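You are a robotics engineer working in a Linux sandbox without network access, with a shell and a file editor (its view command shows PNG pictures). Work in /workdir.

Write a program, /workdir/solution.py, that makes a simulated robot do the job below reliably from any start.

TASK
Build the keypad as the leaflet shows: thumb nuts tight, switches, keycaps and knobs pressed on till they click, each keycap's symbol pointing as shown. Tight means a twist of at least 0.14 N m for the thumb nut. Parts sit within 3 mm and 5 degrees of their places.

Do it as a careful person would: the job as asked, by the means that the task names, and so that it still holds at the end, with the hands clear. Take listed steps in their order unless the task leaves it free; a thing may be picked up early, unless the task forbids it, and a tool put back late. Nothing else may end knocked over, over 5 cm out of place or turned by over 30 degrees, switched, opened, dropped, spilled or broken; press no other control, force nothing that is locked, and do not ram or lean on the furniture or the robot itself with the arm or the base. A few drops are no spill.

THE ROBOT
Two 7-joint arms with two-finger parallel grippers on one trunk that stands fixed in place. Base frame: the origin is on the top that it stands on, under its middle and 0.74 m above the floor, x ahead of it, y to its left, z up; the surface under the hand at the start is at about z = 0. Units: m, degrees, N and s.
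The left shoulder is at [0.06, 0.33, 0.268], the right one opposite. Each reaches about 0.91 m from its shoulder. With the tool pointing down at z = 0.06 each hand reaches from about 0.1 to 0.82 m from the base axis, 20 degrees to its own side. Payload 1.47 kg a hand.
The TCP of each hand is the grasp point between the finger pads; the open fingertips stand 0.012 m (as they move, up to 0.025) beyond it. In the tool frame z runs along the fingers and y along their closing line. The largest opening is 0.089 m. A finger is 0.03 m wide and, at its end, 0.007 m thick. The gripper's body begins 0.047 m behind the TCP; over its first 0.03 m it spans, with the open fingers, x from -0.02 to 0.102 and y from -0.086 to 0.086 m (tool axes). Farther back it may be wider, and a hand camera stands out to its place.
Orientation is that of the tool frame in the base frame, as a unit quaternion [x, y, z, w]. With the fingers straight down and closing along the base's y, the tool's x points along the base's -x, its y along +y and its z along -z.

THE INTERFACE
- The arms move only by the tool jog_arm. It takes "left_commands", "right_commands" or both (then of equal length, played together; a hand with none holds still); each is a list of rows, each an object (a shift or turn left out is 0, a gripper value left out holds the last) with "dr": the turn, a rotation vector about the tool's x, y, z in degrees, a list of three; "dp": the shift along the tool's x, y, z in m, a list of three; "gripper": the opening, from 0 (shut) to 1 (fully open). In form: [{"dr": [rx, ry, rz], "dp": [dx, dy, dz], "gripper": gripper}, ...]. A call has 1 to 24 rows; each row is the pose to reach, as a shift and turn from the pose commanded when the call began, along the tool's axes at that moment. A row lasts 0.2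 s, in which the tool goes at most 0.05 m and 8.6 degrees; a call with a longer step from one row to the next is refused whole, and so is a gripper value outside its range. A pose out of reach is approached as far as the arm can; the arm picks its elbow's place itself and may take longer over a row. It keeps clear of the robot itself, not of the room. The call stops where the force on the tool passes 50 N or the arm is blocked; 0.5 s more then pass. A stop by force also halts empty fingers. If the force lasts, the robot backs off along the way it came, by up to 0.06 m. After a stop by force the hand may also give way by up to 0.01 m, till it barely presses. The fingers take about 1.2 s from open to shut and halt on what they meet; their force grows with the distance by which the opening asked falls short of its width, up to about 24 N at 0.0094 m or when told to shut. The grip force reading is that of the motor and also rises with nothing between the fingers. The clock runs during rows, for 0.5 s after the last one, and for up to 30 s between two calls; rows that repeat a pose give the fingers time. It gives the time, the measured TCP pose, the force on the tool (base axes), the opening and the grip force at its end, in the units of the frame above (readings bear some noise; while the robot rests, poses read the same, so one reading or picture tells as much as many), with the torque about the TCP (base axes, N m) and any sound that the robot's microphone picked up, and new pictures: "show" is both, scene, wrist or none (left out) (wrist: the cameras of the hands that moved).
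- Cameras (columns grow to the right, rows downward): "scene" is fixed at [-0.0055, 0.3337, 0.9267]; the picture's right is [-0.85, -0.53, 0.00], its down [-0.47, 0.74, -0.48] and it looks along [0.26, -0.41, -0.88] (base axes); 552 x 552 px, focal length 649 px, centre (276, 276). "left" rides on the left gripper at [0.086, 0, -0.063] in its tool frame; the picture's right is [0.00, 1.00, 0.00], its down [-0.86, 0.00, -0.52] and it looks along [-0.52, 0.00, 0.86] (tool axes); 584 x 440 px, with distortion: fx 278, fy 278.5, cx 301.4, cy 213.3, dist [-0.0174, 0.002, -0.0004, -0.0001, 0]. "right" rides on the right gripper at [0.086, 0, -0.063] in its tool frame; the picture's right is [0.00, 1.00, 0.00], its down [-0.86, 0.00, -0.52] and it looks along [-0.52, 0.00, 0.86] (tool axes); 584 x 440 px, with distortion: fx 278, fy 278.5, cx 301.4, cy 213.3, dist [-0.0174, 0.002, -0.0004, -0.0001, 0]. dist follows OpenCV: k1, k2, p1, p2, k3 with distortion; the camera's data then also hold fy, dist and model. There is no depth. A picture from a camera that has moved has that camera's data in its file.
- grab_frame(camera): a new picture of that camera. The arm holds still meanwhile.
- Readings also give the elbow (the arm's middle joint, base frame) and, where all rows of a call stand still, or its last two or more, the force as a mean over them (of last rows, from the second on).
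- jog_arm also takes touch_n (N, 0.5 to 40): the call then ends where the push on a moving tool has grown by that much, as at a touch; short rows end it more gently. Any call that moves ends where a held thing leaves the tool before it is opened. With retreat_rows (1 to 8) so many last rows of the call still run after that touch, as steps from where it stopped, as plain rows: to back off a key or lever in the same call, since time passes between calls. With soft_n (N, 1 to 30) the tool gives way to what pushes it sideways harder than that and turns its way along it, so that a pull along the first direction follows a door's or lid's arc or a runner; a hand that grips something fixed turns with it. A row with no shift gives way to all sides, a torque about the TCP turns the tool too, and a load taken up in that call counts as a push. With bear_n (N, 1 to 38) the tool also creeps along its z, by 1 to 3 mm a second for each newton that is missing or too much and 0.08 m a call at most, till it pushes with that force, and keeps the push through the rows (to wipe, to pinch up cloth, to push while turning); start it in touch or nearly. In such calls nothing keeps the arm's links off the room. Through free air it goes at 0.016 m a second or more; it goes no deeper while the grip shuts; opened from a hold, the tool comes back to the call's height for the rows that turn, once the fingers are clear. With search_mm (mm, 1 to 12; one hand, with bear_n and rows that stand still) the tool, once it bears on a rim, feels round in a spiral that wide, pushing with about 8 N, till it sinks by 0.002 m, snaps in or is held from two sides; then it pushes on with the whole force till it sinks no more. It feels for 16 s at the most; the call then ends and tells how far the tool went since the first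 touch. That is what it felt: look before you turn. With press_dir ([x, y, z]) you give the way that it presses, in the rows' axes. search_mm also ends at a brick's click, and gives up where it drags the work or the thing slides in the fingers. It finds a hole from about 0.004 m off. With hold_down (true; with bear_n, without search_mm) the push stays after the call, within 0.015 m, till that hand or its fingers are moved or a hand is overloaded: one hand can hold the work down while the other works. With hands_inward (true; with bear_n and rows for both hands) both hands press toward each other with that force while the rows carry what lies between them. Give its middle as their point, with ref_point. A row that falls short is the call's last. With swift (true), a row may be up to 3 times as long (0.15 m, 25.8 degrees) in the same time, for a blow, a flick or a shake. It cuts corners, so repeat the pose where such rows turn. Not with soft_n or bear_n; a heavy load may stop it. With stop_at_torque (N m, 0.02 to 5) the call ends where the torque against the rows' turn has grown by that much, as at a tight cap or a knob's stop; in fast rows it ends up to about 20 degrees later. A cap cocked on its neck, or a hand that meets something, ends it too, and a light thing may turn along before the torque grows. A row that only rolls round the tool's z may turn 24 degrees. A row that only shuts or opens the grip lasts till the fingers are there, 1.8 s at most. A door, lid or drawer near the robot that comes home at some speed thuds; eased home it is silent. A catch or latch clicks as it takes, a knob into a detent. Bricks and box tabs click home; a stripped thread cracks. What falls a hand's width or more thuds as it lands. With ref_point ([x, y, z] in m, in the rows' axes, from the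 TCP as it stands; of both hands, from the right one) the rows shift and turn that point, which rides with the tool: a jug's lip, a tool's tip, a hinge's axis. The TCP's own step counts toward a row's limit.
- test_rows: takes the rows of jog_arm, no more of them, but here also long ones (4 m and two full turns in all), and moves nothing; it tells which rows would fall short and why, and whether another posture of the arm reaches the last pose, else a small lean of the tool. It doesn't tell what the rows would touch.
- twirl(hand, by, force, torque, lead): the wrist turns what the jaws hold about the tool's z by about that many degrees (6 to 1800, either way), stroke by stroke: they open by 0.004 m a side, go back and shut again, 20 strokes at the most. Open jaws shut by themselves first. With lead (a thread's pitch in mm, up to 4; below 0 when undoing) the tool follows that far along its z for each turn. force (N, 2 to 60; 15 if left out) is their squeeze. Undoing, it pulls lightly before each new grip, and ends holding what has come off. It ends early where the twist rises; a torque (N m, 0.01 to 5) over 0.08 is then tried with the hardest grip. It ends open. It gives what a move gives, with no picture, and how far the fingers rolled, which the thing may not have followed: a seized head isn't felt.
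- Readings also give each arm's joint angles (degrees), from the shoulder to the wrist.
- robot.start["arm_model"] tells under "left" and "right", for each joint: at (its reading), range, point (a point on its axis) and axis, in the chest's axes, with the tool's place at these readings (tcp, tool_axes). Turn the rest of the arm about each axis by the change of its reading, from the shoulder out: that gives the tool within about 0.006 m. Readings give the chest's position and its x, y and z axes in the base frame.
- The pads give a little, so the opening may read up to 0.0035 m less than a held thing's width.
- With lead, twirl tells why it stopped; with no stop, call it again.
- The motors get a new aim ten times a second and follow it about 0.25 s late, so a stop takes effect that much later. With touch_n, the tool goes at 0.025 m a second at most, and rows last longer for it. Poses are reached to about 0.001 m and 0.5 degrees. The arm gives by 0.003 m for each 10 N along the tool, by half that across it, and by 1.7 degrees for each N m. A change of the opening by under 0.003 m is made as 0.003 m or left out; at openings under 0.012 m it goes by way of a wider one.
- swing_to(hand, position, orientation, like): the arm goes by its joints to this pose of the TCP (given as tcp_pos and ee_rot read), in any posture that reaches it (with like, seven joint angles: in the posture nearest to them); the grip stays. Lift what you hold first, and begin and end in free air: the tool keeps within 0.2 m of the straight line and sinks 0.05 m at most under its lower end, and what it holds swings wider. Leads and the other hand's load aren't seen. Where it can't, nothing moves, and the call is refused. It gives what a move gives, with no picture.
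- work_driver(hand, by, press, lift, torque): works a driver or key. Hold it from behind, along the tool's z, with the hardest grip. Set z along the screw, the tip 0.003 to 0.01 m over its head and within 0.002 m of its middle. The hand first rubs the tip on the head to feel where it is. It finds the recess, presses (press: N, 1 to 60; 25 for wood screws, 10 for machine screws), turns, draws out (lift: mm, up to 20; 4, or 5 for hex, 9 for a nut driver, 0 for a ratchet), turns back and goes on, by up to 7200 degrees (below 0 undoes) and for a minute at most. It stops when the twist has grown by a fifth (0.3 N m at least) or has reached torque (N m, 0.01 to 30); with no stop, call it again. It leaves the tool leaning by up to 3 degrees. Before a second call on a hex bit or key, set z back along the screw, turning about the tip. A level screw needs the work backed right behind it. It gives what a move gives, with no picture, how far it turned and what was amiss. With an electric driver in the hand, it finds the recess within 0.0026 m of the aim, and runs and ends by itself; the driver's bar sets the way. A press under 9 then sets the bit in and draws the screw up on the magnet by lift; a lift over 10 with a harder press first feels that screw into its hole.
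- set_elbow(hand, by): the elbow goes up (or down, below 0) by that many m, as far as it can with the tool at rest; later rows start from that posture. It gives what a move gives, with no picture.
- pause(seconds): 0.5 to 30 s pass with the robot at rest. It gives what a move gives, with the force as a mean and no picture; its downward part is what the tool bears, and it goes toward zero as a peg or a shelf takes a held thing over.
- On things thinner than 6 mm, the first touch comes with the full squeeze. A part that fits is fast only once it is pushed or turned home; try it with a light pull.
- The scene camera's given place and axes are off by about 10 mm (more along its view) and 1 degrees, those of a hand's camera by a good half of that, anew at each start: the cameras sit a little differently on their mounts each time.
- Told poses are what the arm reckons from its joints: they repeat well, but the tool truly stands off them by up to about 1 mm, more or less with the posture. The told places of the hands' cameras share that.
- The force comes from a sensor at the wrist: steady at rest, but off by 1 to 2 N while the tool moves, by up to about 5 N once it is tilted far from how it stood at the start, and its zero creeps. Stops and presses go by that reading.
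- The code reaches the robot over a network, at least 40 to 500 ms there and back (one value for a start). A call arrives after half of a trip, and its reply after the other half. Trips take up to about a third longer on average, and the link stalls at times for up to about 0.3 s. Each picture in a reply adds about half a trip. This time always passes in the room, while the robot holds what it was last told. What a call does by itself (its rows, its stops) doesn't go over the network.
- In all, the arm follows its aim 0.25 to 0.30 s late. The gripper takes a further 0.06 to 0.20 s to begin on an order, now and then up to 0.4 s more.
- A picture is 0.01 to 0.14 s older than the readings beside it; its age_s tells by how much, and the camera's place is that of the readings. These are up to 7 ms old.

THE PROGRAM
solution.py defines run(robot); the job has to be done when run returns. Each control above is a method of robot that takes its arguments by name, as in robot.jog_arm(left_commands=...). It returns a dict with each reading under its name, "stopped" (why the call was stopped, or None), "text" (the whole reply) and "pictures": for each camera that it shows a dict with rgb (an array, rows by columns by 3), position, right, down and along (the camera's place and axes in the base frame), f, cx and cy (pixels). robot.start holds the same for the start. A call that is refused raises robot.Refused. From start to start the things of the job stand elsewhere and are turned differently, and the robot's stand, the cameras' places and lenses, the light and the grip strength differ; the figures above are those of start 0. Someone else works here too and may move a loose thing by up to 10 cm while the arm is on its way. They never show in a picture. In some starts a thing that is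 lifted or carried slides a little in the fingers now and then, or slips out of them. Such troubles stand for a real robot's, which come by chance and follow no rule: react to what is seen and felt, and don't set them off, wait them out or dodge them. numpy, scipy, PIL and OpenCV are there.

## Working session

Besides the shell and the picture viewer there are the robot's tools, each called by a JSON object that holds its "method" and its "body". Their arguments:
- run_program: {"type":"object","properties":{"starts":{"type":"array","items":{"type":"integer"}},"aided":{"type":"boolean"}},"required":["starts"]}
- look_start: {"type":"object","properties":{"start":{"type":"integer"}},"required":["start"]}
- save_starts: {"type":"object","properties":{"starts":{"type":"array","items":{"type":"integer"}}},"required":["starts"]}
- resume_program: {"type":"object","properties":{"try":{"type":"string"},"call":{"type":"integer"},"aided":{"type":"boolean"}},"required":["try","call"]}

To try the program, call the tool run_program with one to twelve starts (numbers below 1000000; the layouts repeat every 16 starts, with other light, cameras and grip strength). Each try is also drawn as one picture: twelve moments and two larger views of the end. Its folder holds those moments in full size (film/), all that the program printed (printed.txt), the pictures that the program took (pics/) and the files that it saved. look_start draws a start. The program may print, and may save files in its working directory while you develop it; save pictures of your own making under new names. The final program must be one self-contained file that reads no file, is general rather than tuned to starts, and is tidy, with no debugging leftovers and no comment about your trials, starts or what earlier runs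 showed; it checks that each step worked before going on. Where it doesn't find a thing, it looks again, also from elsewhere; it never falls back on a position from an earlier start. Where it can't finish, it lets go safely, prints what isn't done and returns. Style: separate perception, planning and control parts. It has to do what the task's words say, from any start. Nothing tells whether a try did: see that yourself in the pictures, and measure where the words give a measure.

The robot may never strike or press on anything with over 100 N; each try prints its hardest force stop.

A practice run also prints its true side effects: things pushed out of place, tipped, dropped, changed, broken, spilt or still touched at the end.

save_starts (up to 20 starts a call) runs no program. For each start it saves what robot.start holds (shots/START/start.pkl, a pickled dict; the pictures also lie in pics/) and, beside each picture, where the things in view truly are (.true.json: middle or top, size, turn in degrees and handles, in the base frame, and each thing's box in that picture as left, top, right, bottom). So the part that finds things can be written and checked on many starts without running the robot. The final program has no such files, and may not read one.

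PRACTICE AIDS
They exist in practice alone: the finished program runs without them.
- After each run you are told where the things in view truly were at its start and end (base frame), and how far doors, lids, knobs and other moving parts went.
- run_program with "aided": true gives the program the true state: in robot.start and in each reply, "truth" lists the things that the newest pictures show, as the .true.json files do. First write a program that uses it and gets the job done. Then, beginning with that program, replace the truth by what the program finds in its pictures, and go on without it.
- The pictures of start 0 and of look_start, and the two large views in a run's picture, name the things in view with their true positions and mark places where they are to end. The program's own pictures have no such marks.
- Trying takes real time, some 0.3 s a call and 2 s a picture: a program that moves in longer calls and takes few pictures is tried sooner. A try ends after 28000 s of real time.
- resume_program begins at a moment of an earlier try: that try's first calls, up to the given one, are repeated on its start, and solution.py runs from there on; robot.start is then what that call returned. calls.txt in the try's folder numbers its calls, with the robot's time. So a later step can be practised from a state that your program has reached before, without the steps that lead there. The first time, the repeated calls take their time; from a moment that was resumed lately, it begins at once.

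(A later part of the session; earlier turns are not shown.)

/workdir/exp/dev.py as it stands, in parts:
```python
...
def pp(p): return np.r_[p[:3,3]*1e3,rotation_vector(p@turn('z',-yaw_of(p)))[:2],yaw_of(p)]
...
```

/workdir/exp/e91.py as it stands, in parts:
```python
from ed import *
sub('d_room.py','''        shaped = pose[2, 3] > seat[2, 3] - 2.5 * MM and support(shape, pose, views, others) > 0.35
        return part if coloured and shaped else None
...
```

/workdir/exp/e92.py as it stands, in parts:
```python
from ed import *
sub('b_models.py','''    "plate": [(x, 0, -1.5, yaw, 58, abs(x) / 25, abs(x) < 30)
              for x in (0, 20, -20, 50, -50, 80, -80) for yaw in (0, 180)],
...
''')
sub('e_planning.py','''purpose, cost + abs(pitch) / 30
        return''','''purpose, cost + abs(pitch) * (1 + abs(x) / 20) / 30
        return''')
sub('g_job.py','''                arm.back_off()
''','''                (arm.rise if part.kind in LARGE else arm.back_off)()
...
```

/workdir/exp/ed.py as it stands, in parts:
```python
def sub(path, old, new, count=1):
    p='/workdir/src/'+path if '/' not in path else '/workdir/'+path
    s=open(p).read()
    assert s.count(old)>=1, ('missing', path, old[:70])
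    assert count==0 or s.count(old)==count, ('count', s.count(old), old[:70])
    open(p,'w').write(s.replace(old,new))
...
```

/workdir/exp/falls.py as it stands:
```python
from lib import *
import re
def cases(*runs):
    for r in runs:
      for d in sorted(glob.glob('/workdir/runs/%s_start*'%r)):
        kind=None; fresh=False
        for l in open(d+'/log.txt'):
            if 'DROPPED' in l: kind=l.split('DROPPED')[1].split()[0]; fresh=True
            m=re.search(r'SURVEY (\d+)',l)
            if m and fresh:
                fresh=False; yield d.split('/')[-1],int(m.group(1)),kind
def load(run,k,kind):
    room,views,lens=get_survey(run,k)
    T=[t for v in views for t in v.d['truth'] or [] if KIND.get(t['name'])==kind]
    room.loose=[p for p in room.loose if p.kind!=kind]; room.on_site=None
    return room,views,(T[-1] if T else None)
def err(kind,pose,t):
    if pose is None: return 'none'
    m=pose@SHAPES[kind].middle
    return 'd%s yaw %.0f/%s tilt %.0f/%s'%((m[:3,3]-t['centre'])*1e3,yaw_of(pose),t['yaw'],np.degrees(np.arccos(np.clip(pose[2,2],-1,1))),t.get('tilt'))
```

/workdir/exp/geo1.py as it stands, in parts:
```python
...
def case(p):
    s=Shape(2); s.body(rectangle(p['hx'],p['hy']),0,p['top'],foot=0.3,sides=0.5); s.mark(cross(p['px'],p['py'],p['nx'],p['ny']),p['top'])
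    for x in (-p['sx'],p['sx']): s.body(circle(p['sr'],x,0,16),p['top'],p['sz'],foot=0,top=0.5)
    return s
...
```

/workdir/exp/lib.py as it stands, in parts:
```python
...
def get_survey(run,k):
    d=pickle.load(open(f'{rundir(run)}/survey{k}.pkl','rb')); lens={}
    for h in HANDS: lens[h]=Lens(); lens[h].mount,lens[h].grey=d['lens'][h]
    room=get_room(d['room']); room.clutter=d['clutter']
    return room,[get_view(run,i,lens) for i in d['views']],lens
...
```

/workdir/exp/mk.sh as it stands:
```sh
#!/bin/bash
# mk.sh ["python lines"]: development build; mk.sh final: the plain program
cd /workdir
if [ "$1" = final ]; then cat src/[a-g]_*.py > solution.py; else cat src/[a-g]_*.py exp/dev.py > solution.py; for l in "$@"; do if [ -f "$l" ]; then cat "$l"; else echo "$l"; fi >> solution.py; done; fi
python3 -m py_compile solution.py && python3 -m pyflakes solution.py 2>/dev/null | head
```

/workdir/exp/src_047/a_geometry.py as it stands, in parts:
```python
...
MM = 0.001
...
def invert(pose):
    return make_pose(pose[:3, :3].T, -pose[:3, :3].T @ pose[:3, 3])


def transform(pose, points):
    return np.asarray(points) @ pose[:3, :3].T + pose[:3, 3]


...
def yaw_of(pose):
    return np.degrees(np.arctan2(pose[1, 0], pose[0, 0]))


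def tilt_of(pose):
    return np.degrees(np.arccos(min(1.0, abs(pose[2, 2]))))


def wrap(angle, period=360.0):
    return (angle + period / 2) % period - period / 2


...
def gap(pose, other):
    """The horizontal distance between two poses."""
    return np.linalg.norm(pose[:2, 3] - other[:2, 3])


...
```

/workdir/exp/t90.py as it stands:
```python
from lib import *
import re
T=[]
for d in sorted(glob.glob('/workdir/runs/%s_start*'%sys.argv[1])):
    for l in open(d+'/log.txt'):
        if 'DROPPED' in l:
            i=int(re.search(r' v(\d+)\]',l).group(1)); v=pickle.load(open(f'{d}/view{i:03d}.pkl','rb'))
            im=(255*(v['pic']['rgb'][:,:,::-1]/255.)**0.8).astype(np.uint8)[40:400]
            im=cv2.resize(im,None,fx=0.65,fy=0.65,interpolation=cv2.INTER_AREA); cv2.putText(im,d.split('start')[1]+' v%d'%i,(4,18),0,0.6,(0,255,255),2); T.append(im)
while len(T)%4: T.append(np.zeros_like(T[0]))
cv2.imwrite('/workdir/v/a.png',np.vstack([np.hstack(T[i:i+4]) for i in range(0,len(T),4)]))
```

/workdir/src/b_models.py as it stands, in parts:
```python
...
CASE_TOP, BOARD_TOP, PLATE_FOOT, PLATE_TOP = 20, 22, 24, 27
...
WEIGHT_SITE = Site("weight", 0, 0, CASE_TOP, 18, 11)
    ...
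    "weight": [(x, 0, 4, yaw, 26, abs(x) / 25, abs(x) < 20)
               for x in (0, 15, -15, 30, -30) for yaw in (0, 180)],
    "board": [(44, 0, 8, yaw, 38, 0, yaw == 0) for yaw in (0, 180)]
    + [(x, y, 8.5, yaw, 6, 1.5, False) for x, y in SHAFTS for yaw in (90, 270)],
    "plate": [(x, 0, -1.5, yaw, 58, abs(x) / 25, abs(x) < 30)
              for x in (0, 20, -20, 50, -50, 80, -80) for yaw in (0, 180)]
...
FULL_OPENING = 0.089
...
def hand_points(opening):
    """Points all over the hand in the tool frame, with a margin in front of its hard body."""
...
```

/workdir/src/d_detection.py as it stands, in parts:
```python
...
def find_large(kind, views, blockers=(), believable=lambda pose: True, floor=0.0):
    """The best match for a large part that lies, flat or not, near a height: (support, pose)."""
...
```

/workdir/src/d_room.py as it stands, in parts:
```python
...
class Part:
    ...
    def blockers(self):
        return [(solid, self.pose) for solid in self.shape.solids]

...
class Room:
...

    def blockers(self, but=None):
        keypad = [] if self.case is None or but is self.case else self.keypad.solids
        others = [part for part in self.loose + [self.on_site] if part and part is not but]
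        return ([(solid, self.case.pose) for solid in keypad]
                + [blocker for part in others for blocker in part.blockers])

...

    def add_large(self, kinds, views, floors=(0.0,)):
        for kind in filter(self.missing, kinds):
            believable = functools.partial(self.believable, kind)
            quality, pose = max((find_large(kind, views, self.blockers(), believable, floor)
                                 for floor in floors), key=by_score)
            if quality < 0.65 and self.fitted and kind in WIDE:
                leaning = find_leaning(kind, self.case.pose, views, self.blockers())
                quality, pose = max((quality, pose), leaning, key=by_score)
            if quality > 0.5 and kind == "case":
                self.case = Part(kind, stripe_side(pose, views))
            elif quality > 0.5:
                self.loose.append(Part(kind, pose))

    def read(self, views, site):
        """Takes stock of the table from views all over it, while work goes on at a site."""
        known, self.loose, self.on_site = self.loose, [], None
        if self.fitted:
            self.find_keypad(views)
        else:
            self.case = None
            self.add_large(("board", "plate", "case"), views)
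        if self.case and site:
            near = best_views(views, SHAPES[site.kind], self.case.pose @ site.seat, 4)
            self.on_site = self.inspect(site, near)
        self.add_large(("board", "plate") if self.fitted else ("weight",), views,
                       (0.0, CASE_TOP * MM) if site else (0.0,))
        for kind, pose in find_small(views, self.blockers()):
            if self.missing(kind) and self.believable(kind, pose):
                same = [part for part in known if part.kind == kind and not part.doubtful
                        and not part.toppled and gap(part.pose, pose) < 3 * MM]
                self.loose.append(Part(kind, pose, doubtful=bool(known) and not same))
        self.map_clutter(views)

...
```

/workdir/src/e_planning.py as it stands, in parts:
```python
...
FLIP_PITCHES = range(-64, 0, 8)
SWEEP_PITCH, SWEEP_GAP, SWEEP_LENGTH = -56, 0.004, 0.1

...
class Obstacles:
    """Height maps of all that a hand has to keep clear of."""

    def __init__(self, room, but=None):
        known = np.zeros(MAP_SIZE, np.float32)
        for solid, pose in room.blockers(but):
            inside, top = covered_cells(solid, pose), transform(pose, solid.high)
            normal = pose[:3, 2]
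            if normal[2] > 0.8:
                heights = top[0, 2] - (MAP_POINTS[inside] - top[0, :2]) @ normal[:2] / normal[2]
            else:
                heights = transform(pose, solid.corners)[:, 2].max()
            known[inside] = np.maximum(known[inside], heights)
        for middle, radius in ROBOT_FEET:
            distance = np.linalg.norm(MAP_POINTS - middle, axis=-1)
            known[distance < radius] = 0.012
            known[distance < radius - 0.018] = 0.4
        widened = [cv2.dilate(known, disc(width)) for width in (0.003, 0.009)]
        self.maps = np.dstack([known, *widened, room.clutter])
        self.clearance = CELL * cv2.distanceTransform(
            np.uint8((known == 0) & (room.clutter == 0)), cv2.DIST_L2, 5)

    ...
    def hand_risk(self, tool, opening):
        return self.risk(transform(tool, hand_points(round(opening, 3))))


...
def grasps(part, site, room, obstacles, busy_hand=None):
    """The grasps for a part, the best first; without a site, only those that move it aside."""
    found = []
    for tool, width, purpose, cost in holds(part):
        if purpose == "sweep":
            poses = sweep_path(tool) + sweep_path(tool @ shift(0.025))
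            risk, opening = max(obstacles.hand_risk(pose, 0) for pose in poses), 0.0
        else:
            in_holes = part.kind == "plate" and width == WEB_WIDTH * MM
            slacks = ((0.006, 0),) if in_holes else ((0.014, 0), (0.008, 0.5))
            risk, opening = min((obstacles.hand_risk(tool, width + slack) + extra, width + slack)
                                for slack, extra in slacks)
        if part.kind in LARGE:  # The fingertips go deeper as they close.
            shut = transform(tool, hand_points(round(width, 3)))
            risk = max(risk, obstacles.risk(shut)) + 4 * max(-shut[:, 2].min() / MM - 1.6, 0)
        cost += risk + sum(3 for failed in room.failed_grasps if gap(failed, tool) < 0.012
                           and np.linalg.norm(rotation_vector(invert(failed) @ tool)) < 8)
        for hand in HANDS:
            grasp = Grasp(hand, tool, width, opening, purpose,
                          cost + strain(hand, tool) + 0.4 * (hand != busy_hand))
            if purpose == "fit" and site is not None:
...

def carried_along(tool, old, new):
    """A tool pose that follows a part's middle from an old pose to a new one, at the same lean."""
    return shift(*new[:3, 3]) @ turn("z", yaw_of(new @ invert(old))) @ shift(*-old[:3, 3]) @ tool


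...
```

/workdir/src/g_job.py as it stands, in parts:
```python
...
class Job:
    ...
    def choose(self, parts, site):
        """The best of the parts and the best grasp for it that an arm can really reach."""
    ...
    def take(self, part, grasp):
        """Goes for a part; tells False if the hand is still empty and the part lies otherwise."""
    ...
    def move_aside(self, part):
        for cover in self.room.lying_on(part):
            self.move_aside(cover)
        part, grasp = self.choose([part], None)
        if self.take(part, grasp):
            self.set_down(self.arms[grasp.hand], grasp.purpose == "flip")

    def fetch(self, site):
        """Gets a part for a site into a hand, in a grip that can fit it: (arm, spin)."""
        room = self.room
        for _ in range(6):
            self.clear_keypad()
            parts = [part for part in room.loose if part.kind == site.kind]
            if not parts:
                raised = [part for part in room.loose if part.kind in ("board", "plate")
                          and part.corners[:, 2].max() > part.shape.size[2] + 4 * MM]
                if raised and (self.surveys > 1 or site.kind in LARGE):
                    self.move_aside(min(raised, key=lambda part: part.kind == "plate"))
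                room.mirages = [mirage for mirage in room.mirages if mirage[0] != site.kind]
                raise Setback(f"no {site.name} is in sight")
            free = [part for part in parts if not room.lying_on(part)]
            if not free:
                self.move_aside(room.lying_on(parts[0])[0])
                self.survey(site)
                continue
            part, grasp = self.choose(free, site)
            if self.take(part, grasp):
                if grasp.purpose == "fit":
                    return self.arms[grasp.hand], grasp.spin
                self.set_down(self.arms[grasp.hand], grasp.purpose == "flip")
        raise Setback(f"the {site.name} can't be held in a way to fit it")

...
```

```bash
cd /workdir; for s in 66 72 77 79; do echo == $s; grep -h "DROPPED\|RECOVERED\|CHOOSE\|SETBACK\|WAS ON\|SURVEY\|closer" runs/054_start$s/log.txt | sed -e 's/cpu.*odd/odd/' -e 's/array//g' -e "s/, ('\(plate\|board\).*//" -e "s/('\(plate\|board\)[^)]*))//g" | cut -c1-160 | awk '/DROPPED/{f=1} f' | grep -v "SURVEY" ; done | head -150; python3 exp/t90.py 054
```

```text
== 66
[71 110s v19] DROPPED weight [-86. -10.  69. -15.] [(([-100.57,  -75.92,    4.45]), -110.0, 0)]
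[136 209s v38] CHOOSE weight [203.67  69.21   0.22  69.96] right fit cost 0.1 head -110 wrist 180 tilt 0 open 40 spin 180 span 0.348
[139 212s v39]   closer weight True sup 0.88 d [-0.85 -0.59 -0.23  0.    0.   -0.11] z -0.0 col 1.00 true d[ 0.07 -0.21  1.1 ] yaw -110.0 tilt 0
[142 216s v40]   closer weight True sup 0.80 d [-0.01  0.07  0.    0.    0.   -0.1 ] z -0.0 col 1.00 true d[ 0.14 -0.22  1.1 ] yaw -110.0 tilt 0
[146 221s v41] RECOVERED weight
[151 225s v42] DROPPED weight [-74. -19.  46.  -5.] [(([-74.83, -19.67,  25.14]), -92.0, 0)]
[207 305s v58] CHOOSE weight [261.19  44.77  20.46  88.23] left move cost 5.1 head 88 wrist 145 tilt 3 open 40 spin 0 span 0.278
[210 311s v59]   closer weight True sup 0.97 d [ 3.7   0.77 -5.7   3.32 -3.42 -0.26] z 14.7 col 0.00 true d[ 0.15 -4.25  6.38] yaw -92.0 tilt 0
[213 315s v60]   closer weight True sup 0.93 d [-0.26  0.41  1.29  1.43  1.12 -0.02] z 16.0 col 0.00 true d[ 0.47 -4.    5.11] yaw -92.0 tilt 0
[223 328s v61] CHOOSE weight [180.47  37.28   0.    89.96] left fit cost 0.0 head 90 wrist 158 tilt 0 open 40 spin 180 span 0.241
[226 330s v62]   closer weight True sup 0.88 d [-3.48  0.06 -0.    0.   -0.    0.66] z -0.0 col 1.00 true d[ 0.59 -0.8   1.1 ] yaw -89.0 tilt 0
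[229 334s v63]   closer weight True sup 0.88 d [ 0.09 -0.12  0.01  0.   -0.   -0.16] z 0.0 col 1.00 true d[ 0.47 -0.89  1.1 ] yaw -89.0 tilt 0
[233 339s v64] RECOVERED weight
[238 343s v65] DROPPED weight [ 73. -17.  42.  37.] [(([ 79.63, -57.71,   3.9 ]), -65.0, 0)]
[300 428s v84] CHOOSE weight [ 227.93 -111.14    0.9   -64.8 ] right move cost 10.2 head 115 wrist 59 tilt 58 open 34 spin 0 span 0.385
[304 438s v85]   closer weight True sup 0.90 d [-0.15  0.05 -0.9   0.   -0.    0.13] z -0.0 col 1.00 true d[ 0.09 -0.02  1.1 ] yaw -65.0 tilt 0
[306 443s v85] SETBACK something is in the way of the hand at the weight
[363 534s v101] CHOOSE weight [ 227.66 -110.96   -0.14  -64.8 ] right move cost 10.9 head -65 wrist 256 tilt 58 open 40 spin 0 span 0.236
[366 538s v102]   closer weight True sup 0.95 d [ 0.23  0.29  0.13  0.    0.   -0.18] z -0.0 col 1.00 true d[-0.01  0.05  1.11] yaw -65.0 tilt 0
[369 542s v103]   closer weight True sup 0.79 d [-0.    0.04 -0.03  0.   -0.   -0.08] z -0.0 col 1.00 true d[-0.05  0.03  1.15] yaw -65.0 tilt 0
[372 547s v103] SETBACK the fingers didn't close on the weight
[431 634s v119] CHOOSE weight [ 227.74 -111.16    0.14  115.2 ] right move cost 13.6 head 115 wrist 59 tilt 58 open 34 spin 0 span 0.385
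[435 647s v120]   closer weight True sup 0.86 d [-0.04  0.05 -0.16 -0.   -0.    0.09] z -0.0 col 1.00 true d[0.29 0.21 1.12] yaw -65.0 tilt 0
[437 651s v120] SETBACK something is in the way of the hand at the weight
[497 745s v136] CHOOSE weight [ 228.06 -111.46    0.54  115.22] right move cost 13.8 head -65 wrist 240 tilt 34 open 34 spin 0 span 0.304
[500 748s v137]   closer weight True sup 0.90 d [ 0.03 -0.21 -0.56  0.    0.   -0.24] z -0.0 col 1.00 true d[-0.24  0.35  1.12] yaw -65.0 tilt 0
[503 752s v138]   closer weight True sup 0.80 d [ 0.01  0.17 -0.02  0.    0.    0.02] z -0.0 col 0.96 true d[-0.08  0.41  1.14] yaw -65.0 tilt 0
[514 768s v139] CHOOSE weight [180.12   2.52   0.   134.95] right fit cost 0.1 head 135 wrist 65 tilt 0 open 40 spin 180 span 0.278
[517 773s v140]   closer weight True sup 0.91 d [-0.22 -0.53  0.   -0.   -0.    0.04] z 0.0 col 1.00 true d[-0.65  0.26  1.1 ] yaw -45.0 tilt 0
[520 778s v141]   closer weight True sup 0.90 d [ 0.35  0.2   0.    0.   -0.    0.05] z 0.0 col 1.00 true d[-0.26  0.15  1.1 ] yaw -45.0 tilt 0
[524 783s v142] RECOVERED weight
[530 794s v143] DROPPED weight [-84. -19.  45. -40.] [(([-93.59, -75.59,   4.45]), -96.0, 180)]
[583 874s v159] CHOOSE weight [205.17  61.92   0.13  83.88] left fit cost 0.0 head 84 wrist 145 tilt 0 open 40 spin 180 span 0.229
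[587 881s v160]   closer weight True sup 0.58 d [-0.5   0.25 -0.14  0.   -0.   -0.05] z -0.0 col 1.00 true d[ 0.14 -0.46  1.11] yaw -96.0 tilt 180
[590 885s v161]   closer weight True sup 0.60 d [ 0.18  0.14 -0.01  0.   -0.    0.49] z -0.0 col 1.00 true d[ 0.26 -0.65  1.12] yaw -96.0 tilt 180
[594 890s v162] RECOVERED weight
[599 894s v163] DROPPED weight [29. 41. 64. 25.] [(([26.4 , 60.09,  4.53]), -109.0, 180)]
[652 972s v179] CHOOSE weight [ 344.17  -54.3     0.73 -109.51] right fit cost 0.6 head 70 wrist 25 tilt 0 open 40 spin 0 span 0.334
[655 974s v180]   closer weight True sup 0.92 d [ 0.18  0.42 -0.75 -0.   -0.    0.23] z -0.0 col 1.00 true d[-0.51 -0.39  1.11] yaw -109.0 tilt 180
[658 978s v181]   closer weight True sup 0.89 d [-0.   -0.02 -0.   -0.    0.   -0.1 ] z -0.0 col 1.00 true d[-0.5  -0.4   1.11] yaw -109.0 tilt 180
== 72
[69 105s v19] DROPPED weight [-69. -29.  57.  27.] [(([-69.59, -48.57,  17.84]), -54.0, 22)]
[122 187s v35] CHOOSE weight [210.88  58.    13.57 125.42] left move cost 4.5 head 129 wrist 192 tilt 21 open 40 spin 0 span 0.189
[125 192s v36]   closer weight True sup 0.92 d [-0.06 -0.41 -0.04 -0.94  0.09  0.06] z 13.7 col 1.00 true d[ 0.2  -0.34  0.72] yaw -54.0 tilt 22
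[128 196s v37]   closer weight True sup 0.92 d [-0.04  0.17 -0.04  0.28 -0.19  0.01] z 13.6 col 1.00 true d[ 0.27 -0.21  0.78] yaw -54.0 tilt 22
[138 211s v38] CHOOSE weight [276.03 193.71   0.   179.95] left fit cost 0.1 head 180 wrist 212 tilt 0 open 40 spin 180 span 0.180
[141 213s v39]   closer weight True sup 0.93 d [ 0.02 -0.16 -0.02 -0.    0.    0.15] z -0.0 col 1.00 true d[1.   0.14 1.12] yaw 0.0 tilt 0
[144 217s v40]   closer weight True sup 0.92 d [-0.    0.02 -0.02 -0.    0.   -0.1 ] z -0.0 col 1.00 true d[0.99 0.15 1.13] yaw 0.0 tilt 0
[148 222s v41] RECOVERED weight
[150 224s v41] SETBACK the weight slipped out of the fingers
[206 312s v57] CHOOSE weight [280.86 172.31   0.32  -8.72] left fit cost 1.0 head 171 wrist 207 tilt 0 open 34 spin 0 span 0.196
[209 315s v58]   closer weight True sup 0.92 d [-0.14 -0.28 -0.33  0.   -0.   -0.21] z -0.0 col 1.00 true d[ 0.32 -0.06  1.11] yaw -9.0 tilt 0
[212 319s v59]   closer weight True sup 0.92 d [-0.29  0.05 -0.    0.   -0.    0.04] z -0.0 col 1.00 true d[ 0.6  -0.15  1.11] yaw -9.0 tilt 0
[216 325s v59] SETBACK the fingers didn't close on the weight
[272 414s v75] CHOOSE weight [278.75 162.42  -0.01  -8.64] left move cost 6.1 head -9 wrist 26 tilt 0 open 40 spin 0 span 0.226
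[275 419s v76]   closer weight True sup 0.89 d [ 0.49  0.16  0.   -0.   -0.   -0.16] z -0.0 col 1.00 true d[-0.26 -0.5   1.11] yaw -9.0 tilt 0
[278 423s v77]   closer weight True sup 0.85 d [-0.   -0.14 -0.01 -0.   -0.    0.01] z -0.0 col 1.00 true d[-0.24 -0.37  1.12] yaw -9.0 tilt 0
[291 441s v78] CHOOSE weight [276.43 194.06   0.    14.93] left fit cost 0.2 head -165 wrist 227 tilt 0 open 40 spin 0 span 0.180
[294 447s v79]   closer weight True sup 0.80 d [ 0.11 -0.16 -0.02  0.   -0.   -0.14] z -0.0 col 1.00 true d[0.41 0.07 1.12] yaw 15.0 tilt 0
[297 451s v80]   closer weight True sup 0.74 d [-0.18  0.17 -0.02  0.   -0.    0.21] z -0.0 col 1.00 true d[ 0.63 -0.05  1.14] yaw 15.0 tilt 0
[301 456s v81] RECOVERED weight
[306 464s v82] DROPPED weight [ 29. -14.  40. -57.] [(([ 30.1 , -12.16,  24.04]), -150.0, 0)]
[424 644s v114] CHOOSE weight [251.43 -15.74  13.28 -94.96] left move cost 23.4 head -95 wrist 325 tilt 26 open 40 spin 0 span 0.246
[427 646s v115]   closer weight True sup 0.36 d [-1.69 -1.22  3.33 -6.83 -2.93  0.5 ] z 16.6 col 0.44 true d[-14.42 -31.37   4.55] yaw -150.0 tilt 0
[430 650s v116]   closer weight True sup 0.41 d [-0.27 -0.1  -0.49 -2.16 -2.06  0.11] z 16.2 col 0.43 true d[-14.4  -31.74   5.07] yaw -150.0 tilt 0
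[431 652s v116] SETBACK something is in the way of the fingers at the weight
[488 739s v132] CHOOSE weight [236.99 -45.13  20.34  29.99] right move cost 4.5 head -150 wrist 152 tilt 0 open 40 spin 0 span 0.261
[491 743s v133]   closer weight True sup 0.93 d [-1.11 -0.29 -1.88  0.    0.    0.19] z 18.5 col 1.00 true d[0.82 0.94 2.64] yaw -150.0 tilt 0
[494 747s v134]   closer weight True sup 0.89 d [-0.01  0.13 -0.34  0.    0.   -0.21] z 18.1 col 1.00 true d[0.9  0.84 2.98] yaw -150.0 tilt 0
[504 763s v135] CHOOSE weight [180.34  98.16   0.    59.9 ] right fit cost 0.1 head -120 wrist 166 tilt 0 open 40 spin 180 span 0.369
[507 764s v136]   closer weight True sup 0.85 d [ 0.41  0.25 -0.01 -0.    0.    0.25] z -0.0 col 1.00 true d[-0.33  0.36  1.11] yaw -120.0 tilt 0
[510 768s v137]   closer weight True sup 0.84 d [ 0.13 -0.   -0.01 -0.    0.   -0.12] z -0.0 col 1.00 true d[-0.4   0.24  1.12] yaw -120.0 tilt 0
[514 774s v138] RECOVERED weight
[519 778s v139] DROPPED weight [ 76. -19.  70.  14.] [(([ 75.7 , -22.95,  24.29]), -87.0, 0)]
[575 867s v155] CHOOSE weight [222.69 -89.22  20.91  92.91] left move cost 5.1 head 93 wrist 161 tilt 0 open 40 spin 0 span 0.361
[578 873s v156]   closer weight True sup 0.80 d [ 0.73  1.56 -1.4  -0.   -0.   -0.43] z 19.5 col 1.00 true d[ 0.91 -0.44  1.59] yaw -87.0 tilt 0
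[581 877s v157]   closer weight True sup 0.82 d [-0.02  0.21 -0.08  0.   -0.    0.38] z 19.4 col 0.96 true d[ 1.12 -0.41  1.67] yaw -87.0 tilt 0
[591 892s v158] CHOOSE weight [179.61 110.09   0.    90.16] left fit cost 0.0 head 90 wrist 152 tilt 0 open 40 spin 180 span 0.175
[594 894s v159]   closer weight True sup 0.81 d [-0.33 -0.17 -0.03 -0.    0.    0.04] z -0.0 col 0.62 true d[ 1.23 -0.76  1.13] yaw -90.0 tilt 0
[597 898s v160]   closer weight True sup 0.78 d [-0.07 -0.06 -0.03  0.    0.   -0.11] z -0.1 col 0.48 true d[ 1.17 -0.69  1.15] yaw -90.0 tilt 0
[601 903s v161] RECOVERED weight
[606 908s v162] DROPPED weight [ 15.  -1.  65. -57.] [(([15.25, -0.53, 25.47]), -153.0, 0)]
[717 1081s v194] CHOOSE weight [251.85 -15.51  13.1  -95.19] left move cost 23.3 head 85 wrist 145 tilt 24 open 40 spin 0 span 0.241
[720 1087s v195]   closer weight True sup 0.44 d [ 0.83 -1.01  1.46  1.01  1.99 -0.79] z 14.6 col 0.00 true d[ -0.77 -13.57   6.52] yaw -153.0 tilt 0
[723 1091s v196]   closer weight True sup 0.53 d [-0.63  0.06  1.4  -0.37 -5.82  0.32] z 16.0 col 0.71 true d[ -0.96 -14.53   5.1 ] yaw -153.0 tilt 0
[724 1093s v196] SETBACK something is in the way of the fingers at the weight
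[843 1272s v228] CHOOSE weight [251.47 -16.28  12.71 -95.99] left move cost 23.4 head 84 wrist 145 tilt 3 open 40 spin 0 span 0.334
[846 1278s v229]   closer weight True sup 0.56 d [ 2.14 -0.51  3.32  1.6  -3.08  0.06] z 16.0 col 0.36 true d[ -0.98 -11.64   5.11] yaw -153.0 tilt 0
[849 1282s v230]   closer weight True sup 0.57 d [-0.43 -0.07 -1.24 -0.1   0.83  0.09] z 14.7 col 0.34 true d[ -0.93 -11.99   6.36] yaw -153.0 tilt 0
[850 1284s v230] SETBACK something is in the way of the fingers at the weight
[965 1462s v262] CHOOSE weight [250.98 -15.81  11.89 -95.06] left move cost 23.5 head -95 wrist 326 tilt 4 open 40 spin 0 span 0.328
[968 1464s v263]   closer weight False sup 0.11 d [ 0.  0.  0.  0.  0. -0.] z 11.9 col 1.00 true d[ -0.26 -14.22   9.22] yaw -153.0 tilt 0
[968 1464s v263] SETBACK the weight isn't where it was
[1079 1634s v295] CHOOSE weight [252.02 -16.18  13.1  -95.11] left move cost 23.7 head 85 wrist 146 tilt 14 open 40 spin 0 span 0.384
[1082 1640s v296]   closer weight True sup 0.56 d [ 3.39 -1.07  2.92  1.84 -3.24 -0.83] z 15.9 col 0.00 true d[ 0.23 -9.51  5.17] yaw -153.0 tilt 0
[1085 1644s v297]   closer weight True sup 0.49 d [-2.16  0.2  -2.59 -0.33  1.24  0.08] z 13.3 col 1.00 true d[ -0.19 -11.49   7.8 ] yaw -153.0 tilt 0
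[1086 1646s v297] SETBACK something is in the way of the fingers at the weight
== 77
[71 113s v19] DROPPED weight [-36.  39.  56.   5.] [(([-38.76,  69.  ,  10.59]), -93.0, 163)]
[136 215s v38] CHOOSE weight [314.92  49.03   7.2   87.2 ] right fit cost 0.0 head 88 wrist 31 tilt 17 open 40 spin 180 span 0.354
[140 225s v39]   closer weight True sup 0.95 d [ 0.7  -0.82 -1.03  0.45 -0.33 -0.02] z 6.4 col 1.00 true d[-0.96 -0.81  0.84] yaw -93.0 tilt 163
[143 229s v40]   closer weight True sup 0.92 d [0.01 0.11 0.05 0.33 0.06 0.12] z 6.4 col 1.00 true d[-0.86 -0.83  0.81] yaw -93.0 tilt 163
[147 235s v41] RECOVERED weight
[152 239s v42] DROPPED weight [-58.  33.  41.  18.] [(([-57.99,  50.23,   7.24]), -97.0, 169)]
[205 324s v58] CHOOSE weight [294.95  67.47   3.64  82.43] left fit cost 19.8 head 83 wrist 131 tilt 12 open 40 spin 180 span 0.234
[208 329s v59]   closer weight True sup 0.96 d [ 2.3  -0.71 -3.21  1.68 -1.42  0.87] z 0.6 col 1.00 true d[-0.9  -1.58  2.53] yaw -97.0 tilt 169
[211 334s v60]   closer weight True sup 0.87 d [-0.33  0.52  1.13  1.49  0.67 -0.41] z 1.7 col 1.00 true d[-0.25 -1.35  1.5 ] yaw -97.0 tilt 168
[212 335s v60] SETBACK something is in the way of the fingers at the weight
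[269 420s v76] CHOOSE weight [295.17  67.76   4.13  82.43] right fit cost 19.7 head -98 wrist 202 tilt 13 open 40 spin 180 span 0.365
[272 426s v77]   closer weight True sup 0.95 d [-0.99 -0.35 -2.38  1.73  1.72  0.14] z 1.9 col 1.00 true d[-0.17  1.12  1.29] yaw -97.0 tilt 168
[275 430s v78]   closer weight True sup 0.94 d [ 0.01  0.1   0.24  0.31 -0.07 -0.08] z 2.1 col 1.00 true d[-0.05  1.09  1.07] yaw -97.0 tilt 168
[276 432s v78] SETBACK something is in the way of the fingers at the weight
[336 522s v94] CHOOSE weight [294.91  67.43   3.46 -97.57] left fit cost 20.3 head 82 wrist 129 tilt 12 open 40 spin 0 span 0.225
[340 529s v95]   closer weight True sup 0.95 d [-2.19  0.4  -2.72 -1.05  1.39  0.68] z 0.9 col 1.00 true d[-0.4  -1.48  2.29] yaw -97.0 tilt 168
[343 533s v96]   closer weight True sup 0.91 d [ 0.16 -0.23  0.71 -0.72 -0.46  0.05] z 1.5 col 1.00 true d[-0.07 -1.37  1.64] yaw -97.0 tilt 167
[344 535s v96] SETBACK something is in the way of the fingers at the weight
[400 623s v112] CHOOSE weight [293.78  68.4    1.6   82.75] left move cost 18.7 head 83 wrist 122 tilt 58 open 34 spin 0 span 0.219
[403 626s v113]   closer weight True sup 0.69 d [-2.42  0.22 -1.61 -0.    0.   -0.64] z -0.0 col 1.00 true d[1.74 1.97 3.11] yaw -97.0 tilt 167
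[406 631s v114]   closer weight True sup 0.61 d [ 0.29  0.06 -0.01 -0.    0.   -0.11] z -0.0 col 1.00 true d[1.76 1.67 3.12] yaw -97.0 tilt 167
[409 636s v114] SETBACK the fingers didn't close on the weight
== 79
[71 116s v19] DROPPED weight [ 30. -30.  50. -27.] [(([ 21.59, -53.25,   4.21]), -100.0, 0)]
[133 213s v38] CHOOSE weight [242.19  37.83   0.8  -99.88] right fit cost 18.7 head -100 wrist 196 tilt 0 open 34 spin 0 span 0.335
[136 216s v39]   closer weight True sup 0.91 d [ 0.05 -0.74 -0.81 -0.   -0.    0.08] z -0.0 col 1.00 true d[0.54 0.09 1.11] yaw -100.0 tilt 0
[139 220s v40]   closer weight True sup 0.83 d [-0.1   0.12  0.01 -0.   -0.    0.13] z 0.0 col 1.00 true d[0.41 0.01 1.1 ] yaw -100.0 tilt 0
[140 222s v40] SETBACK something is in the way of the fingers at the weight
[194 312s v56] CHOOSE weight [242.42  38.08   1.24 -99.98] left fit cost 18.7 head 80 wrist 138 tilt 0 open 40 spin 0 span 0.268
[197 318s v57]   closer weight True sup 0.89 d [ 0.1  -0.01 -1.24 -0.    0.    0.1 ] z -0.0 col 1.00 true d[-0.39  0.02  1.11] yaw -100.0 tilt 0
[200 322s v58]   closer weight True sup 0.81 d [-0.27  0.   -0.02 -0.    0.    0.11] z -0.0 col 0.99 true d[-0.44 -0.24  1.12] yaw -100.0 tilt 0
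[201 324s v58] SETBACK something is in the way of the fingers at the weight
[258 411s v74] CHOOSE weight [242.49  38.08   1.47 -99.91] right fit cost 18.9 head -100 wrist 197 tilt 0 open 40 spin 0 span 0.321
[261 417s v75]   closer weight True sup 0.92 d [-0.24 -1.05 -1.47 -0.   -0.    0.44] z -0.0 col 1.00 true d[ 0.5  -0.49  1.11] yaw -100.0 tilt 0
[264 422s v76]   closer weight True sup 0.82 d [ 0.21 -0.11 -0.01 -0.   -0.   -0.19] z -0.0 col 1.00 true d[ 0.64 -0.3   1.12] yaw -100.0 tilt 0
[265 424s v76] SETBACK something is in the way of the fingers at the weight
[322 513s v92] CHOOSE weight [242.28  37.75   0.76 -99.9 ] left fit cost 18.9 head 80 wrist 140 tilt 0 open 40 spin 0 span 0.280
[326 521s v93]   closer weight True sup 0.95 d [-0.15  0.27 -0.77 -0.    0.    0.43] z -0.0 col 1.00 true d[-0.57  0.15  1.11] yaw -100.0 tilt 0
[329 525s v94]   closer weight True sup 0.81 d [-0.23 -0.06 -0.01 -0.    0.   -0.07] z -0.0 col 1.00 true d[-0.55 -0.09  1.11] yaw -100.0 tilt 0
[330 527s v94] SETBACK something is in the way of the fingers at the weight
```

View /workdir/v/a.png

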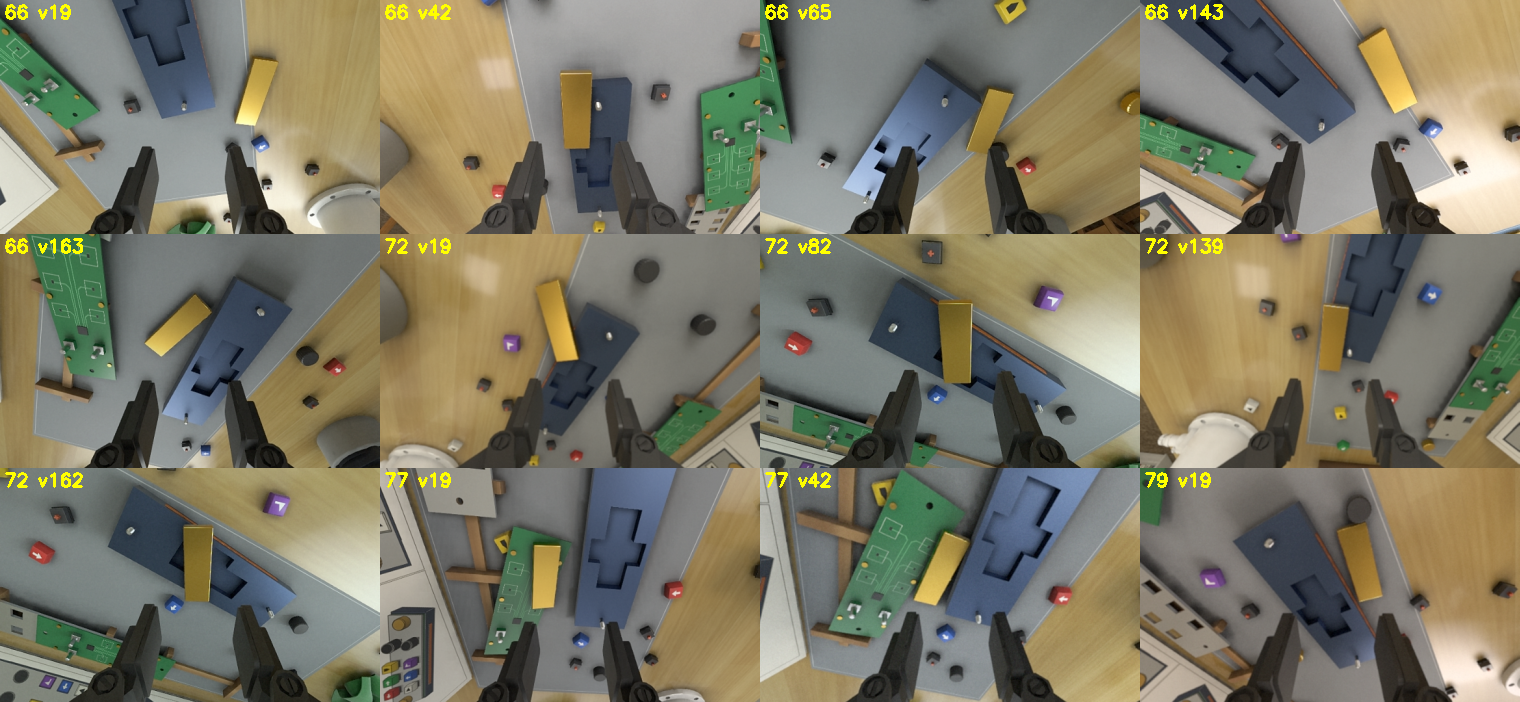

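```bash
cd /workdir/exp && cat > e93.py <<'E'
from ed import *
sub('d_room.py','''    def add_large(self, kinds''','''    def weight_askew(self, views):
        """Whether the weight lies across the case; its pocket then looks as if it were filled."""
        quality, pose = find_large("weight", views, self.blockers(), floor=CASE_TOP * MM)
        return quality > 0.6 and pose[2, 3] > 8 * MM and (
            gap(pose, self.case.pose) > 8 * MM
            or abs(wrap(yaw_of(pose) - yaw_of(self.case.pose), 180)) > 10)

    def add_large(self, kinds''')
sub('d_room.py','''        if self.case and site:
''','''        if self.case and site and not (site is WEIGHT_SITE and self.weight_askew(views)):
''')
sub('b_models.py','''               for x in (0, 15, -15, 30, -30) for yaw in (0, 180)],
''','''               for x in (0, 15, -15, 30, -30) for yaw in (0, 180)]
    + [(0, y, 2.5, yaw, 80, 1.5 + abs(y) / 8, False)
       for y in (0, 7, -7, 13, -13) for yaw in (90, 270)],
''')
sub('e_planning.py','''            slacks = ((0.006, 0),) if in_holes else ((0.014, 0), (0.008, 0.5))
            risk, opening = min((obstacles.hand_risk(tool, width + slack) + extra, width + slack)
                                for slack, extra in slacks)
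''','''            widest = min(width + (0.006 if in_holes else 0.014), FULL_OPENING)
            risk, opening = min((obstacles.hand_risk(tool, opening) + extra, opening) for
                                opening, extra in ((widest, 0), (min(width + 0.008, widest), 0.5)))
''')
E
python3 e93.py; cat > t95.py <<'E'
from falls import *
for run,k,kind in cases('054'):
    room,views,t=load(run,k,kind); site=WEIGHT_SITE
    t0=time.time(); room.read(views,site)
    P=[p for p in room.loose if p.kind==kind]
    print(run,k,'on_site',room.on_site is not None,err(kind,P[0].pose if P else None,t),'%.0fs'%(time.time()-t0),flush=True)
    if P:
        G=grasps(P[0],None,room,Obstacles(room,P[0]))
        for g in G[:3:2]: print('    ',g.hand,g.purpose,'w %.0f/%.0f'%(g.width*1e3,g.opening*1e3),'cost %.1f'%g.cost,'tilt %.0f'%tilt_of(g.tool),transform(invert(P[0].pose),g.tool[:3,3])*1e3)
E
python3 t95.py
```

```text
054_start66 2 on_site False d[-0.33  1.21 -0.88] yaw 70/-110.0 tilt 0/0 27s
     left move w 26/40 cost 4.9 tilt 0 [ 0.   -0.   29.05]
     right move w 26/40 cost 4.9 tilt 0 [ 0.   -0.   29.05]
054_start66 3 on_site False d[-0.03  0.78 -0.65] yaw 88/-92.0 tilt 3/0 22s
     left move w 26/40 cost 5.5 tilt 3 [-15.     0.    29.05]
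     left move w 26/40 cost 5.5 tilt 3 [-15.     0.    29.05]
054_start66 4 on_site False d[-0.07 -0.14 -0.2 ] yaw -65/-65.0 tilt 0/0 26s
     right move w 80/89 cost 7.3 tilt 0 [ 0.    7.   18.13]
     left move w 80/89 cost 7.4 tilt 0 [ 0.    7.   18.13]
054_start66 8 on_site False d[ 0.17  0.92 -0.97] yaw 84/-96.0 tilt 0/180 26s
     left move w 26/40 cost 4.9 tilt 0 [ 0.   -0.   29.05]
     left move w 26/40 cost 5.0 tilt 0 [ 0.   -0.   29.05]
054_start66 9 on_site False d[ 0.17  0.7  -0.37] yaw -110/-109.0 tilt 0/180 25s
     right move w 26/40 cost 5.5 tilt 0 [-15.     0.    29.05]
     left move w 26/40 cost 5.6 tilt 0 [-15.     0.    29.05]
054_start72 2 on_site False d[-0.5   0.18 -0.79] yaw 125/-54.0 tilt 21/22 32s
     left move w 26/40 cost 4.9 tilt 21 [ 0.    0.   29.05]
     right move w 26/40 cost 4.9 tilt 21 [ 0.    0.   29.05]
054_start72 5 on_site False d[-0.01 -0.45 -2.04] yaw 30/-150.0 tilt 0/0 45s
     left move w 26/40 cost 4.9 tilt 0 [ 0.    0.   29.05]
     right move w 26/40 cost 4.9 tilt 0 [ 0.    0.   29.05]
054_start72 8 on_site False d[ 0.69 -0.22 -0.19] yaw 93/-87.0 tilt 0/0 42s
     left move w 26/40 cost 5.5 tilt 0 [15.    0.   29.05]
     right move w 26/40 cost 5.5 tilt 0 [15.    0.   29.05]
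054_start72 9 on_site False d[-0.1  -0.01 -1.38] yaw 28/-153.0 tilt 0/0 45s
     left move w 26/40 cost 4.9 tilt 0 [ 0.    0.   29.05]
     right move w 26/40 cost 4.9 tilt 0 [ 0.    0.   29.05]
054_start77 2 on_site False d[-0.18  0.21 -0.07] yaw 87/-93.0 tilt 17/163 34s
     left move w 26/40 cost 4.9 tilt 17 [-0.    0.   29.05]
     left move w 26/40 cost 4.9 tilt 17 [-0.    0.   29.05]
054_start77 3 on_site False d[-0.87 -0.39  0.45] yaw 82/-97.0 tilt 12/169 27s
     left move w 80/89 cost 8.0 tilt 12 [ -0.   -13.    18.13]
     left move w 80/89 cost 8.0 tilt 12 [ -0.   -13.    18.13]
054_start79 2 on_site False d[ 0.19 -0.17 -0.3 ] yaw -100/-100.0 tilt 0/0 25s
     left move w 26/34 cost 23.5 tilt 0 [ 0.   -0.   29.05]
     left move w 26/34 cost 23.5 tilt 0 [ 0.   -0.   29.05]
```

```bash
cd /workdir/exp && grep -n "blockers(\|Obstacles(" ../src/*.py | grep -v "blockers())\|Obstacles(self.room))\|Obstacles(room))" | cut -c1-150; cat > e94.py <<'E'
from ed import *
sub('d_room.py','''    def blockers(self, but=None):
        keypad = [] if self.case is None or but is self.case else self.keypad.solids
        others = [part for part in self.loose + [self.on_site] if part and part is not but]
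''','''    def blockers(self, *but):
        keypad = [] if self.case is None or self.case in but else self.keypad.solids
        others = [part for part in self.loose + [self.on_site] if part and part not in but]
''')
sub('e_planning.py','''    def __init__(self, room, but=None):
''','''    def __init__(self, room, *but):
''')
sub('e_planning.py','room.blockers(but)','room.blockers(*but)')
sub('e_planning.py','''SWEEP_PITCH, SWEEP_GAP''','''CRAMPED = 17  # A grasp that costs more than this is likely to hit something.
SWEEP_PITCH, SWEEP_GAP''')
sub('e_planning.py','''def carried_along(''','''def in_the_way(part, room):
    """A loose part that keeps the fingers from another one, and can itself be got at; or None."""
    grasp = grasps(part, None, room, Obstacles(room, *room.loose))[0]
    points = transform(grasp.tool, hand_points(round(grasp.opening, 3)))
    for other in room.loose:
        depth = max(solid.depth(transform(invert(pose), points)).max()
                    for solid, pose in other.blockers)
        if (other is not part and depth > -3 * MM and grasp.cost < CRAMPED
                and grasps(other, None, room, Obstacles(room, other))[0].cost < CRAMPED):
            return other
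    return None


def carried_along(''')
sub('g_job.py','''            part, grasp = self.choose(free, site)
            if self.take(part, grasp):
''','''            part, grasp = self.choose(free, site)
            neighbour = in_the_way(part, room) if grasp.cost > CRAMPED else None
            if neighbour:
                self.move_aside(neighbour)
            elif self.take(part, grasp):
''')
E
python3 e94.py; cat > t96.py <<'E'
from falls import *
room,views,lens=get_survey('054_start79',2)
w=[p for p in room.loose if p.kind=='weight'][0]
t0=time.time(); n=in_the_way(w,room); print(n and (n.kind,pp(n.pose)),time.time()-t0)
room.loose.remove(n); g=grasps(w,WEIGHT_SITE,room,Obstacles(room,w))[0]; print(g.cost,g.width)
E
python3 t96.py; cd ..; grep -h "CHOOSE" runs/04[0-9]_start*/log.txt | grep -o "cost [0-9.]*" | awk '{print int($2/3)*3}' | sort -n | uniq -c
```

```text
../src/d_room.py:35:    def blockers(self):
../src/d_room.py:148:    def blockers(self, but=None):
../src/d_room.py:156:        return [(solid, pose) for solid, pose in self.blockers(part)
../src/d_room.py:214:        quality, pose = find_large("weight", views, self.blockers(), floor=CASE_TOP * MM)
../src/d_room.py:222:            quality, pose = max((find_large(kind, views, self.blockers(), believable, floor)
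../src/d_room.py:268:        for quality, pose in find_fallen(kind, views, self.blockers(), levels):
../src/e_planning.py:34:        for solid, pose in room.blockers(but):
../src/e_planning.py:399:    part, obstacles, places = load.part, Obstacles(room, load.part), []
../src/g_job.py:66:        obstacles, views = Obstacles(self.room), {hand: [] for hand in HANDS}
../src/g_job.py:97:        obstacles = Obstacles(room)
../src/g_job.py:135:            part, site, self.room, Obstacles(self.room, part), self.busy_hand)[:60]]
../src/g_job.py:136:        obstacles = Obstacles(self.room)
../src/g_job.py:159:        obstacles, blockers = Obstacles(room), room.blockers_near(part)
../src/g_job.py:226:                             Obstacles(room, load.part))
../src/g_job.py:312:        obstacles = Obstacles(self.room)
../src/g_job.py:380:        obstacles = Obstacles(self.room)
('knob', array([223.9 , -11.23,   0.1 ,   0.  ,  -0.  ,   3.92])) 0.49209141731262207
7.275 0.08
    443 0
     86 3
     19 6
      8 9
      5 12
      2 15
      2 18
      2 21
      1 24
      1 27
      1 30
```

```bash
cd /workdir && exp/mk.sh ATTEMPTS=4 exp/x_fall.py "FALLS=5" "FALL_SITE=lambda seed:WEIGHT_SITE"
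```

```text
(no output)
```

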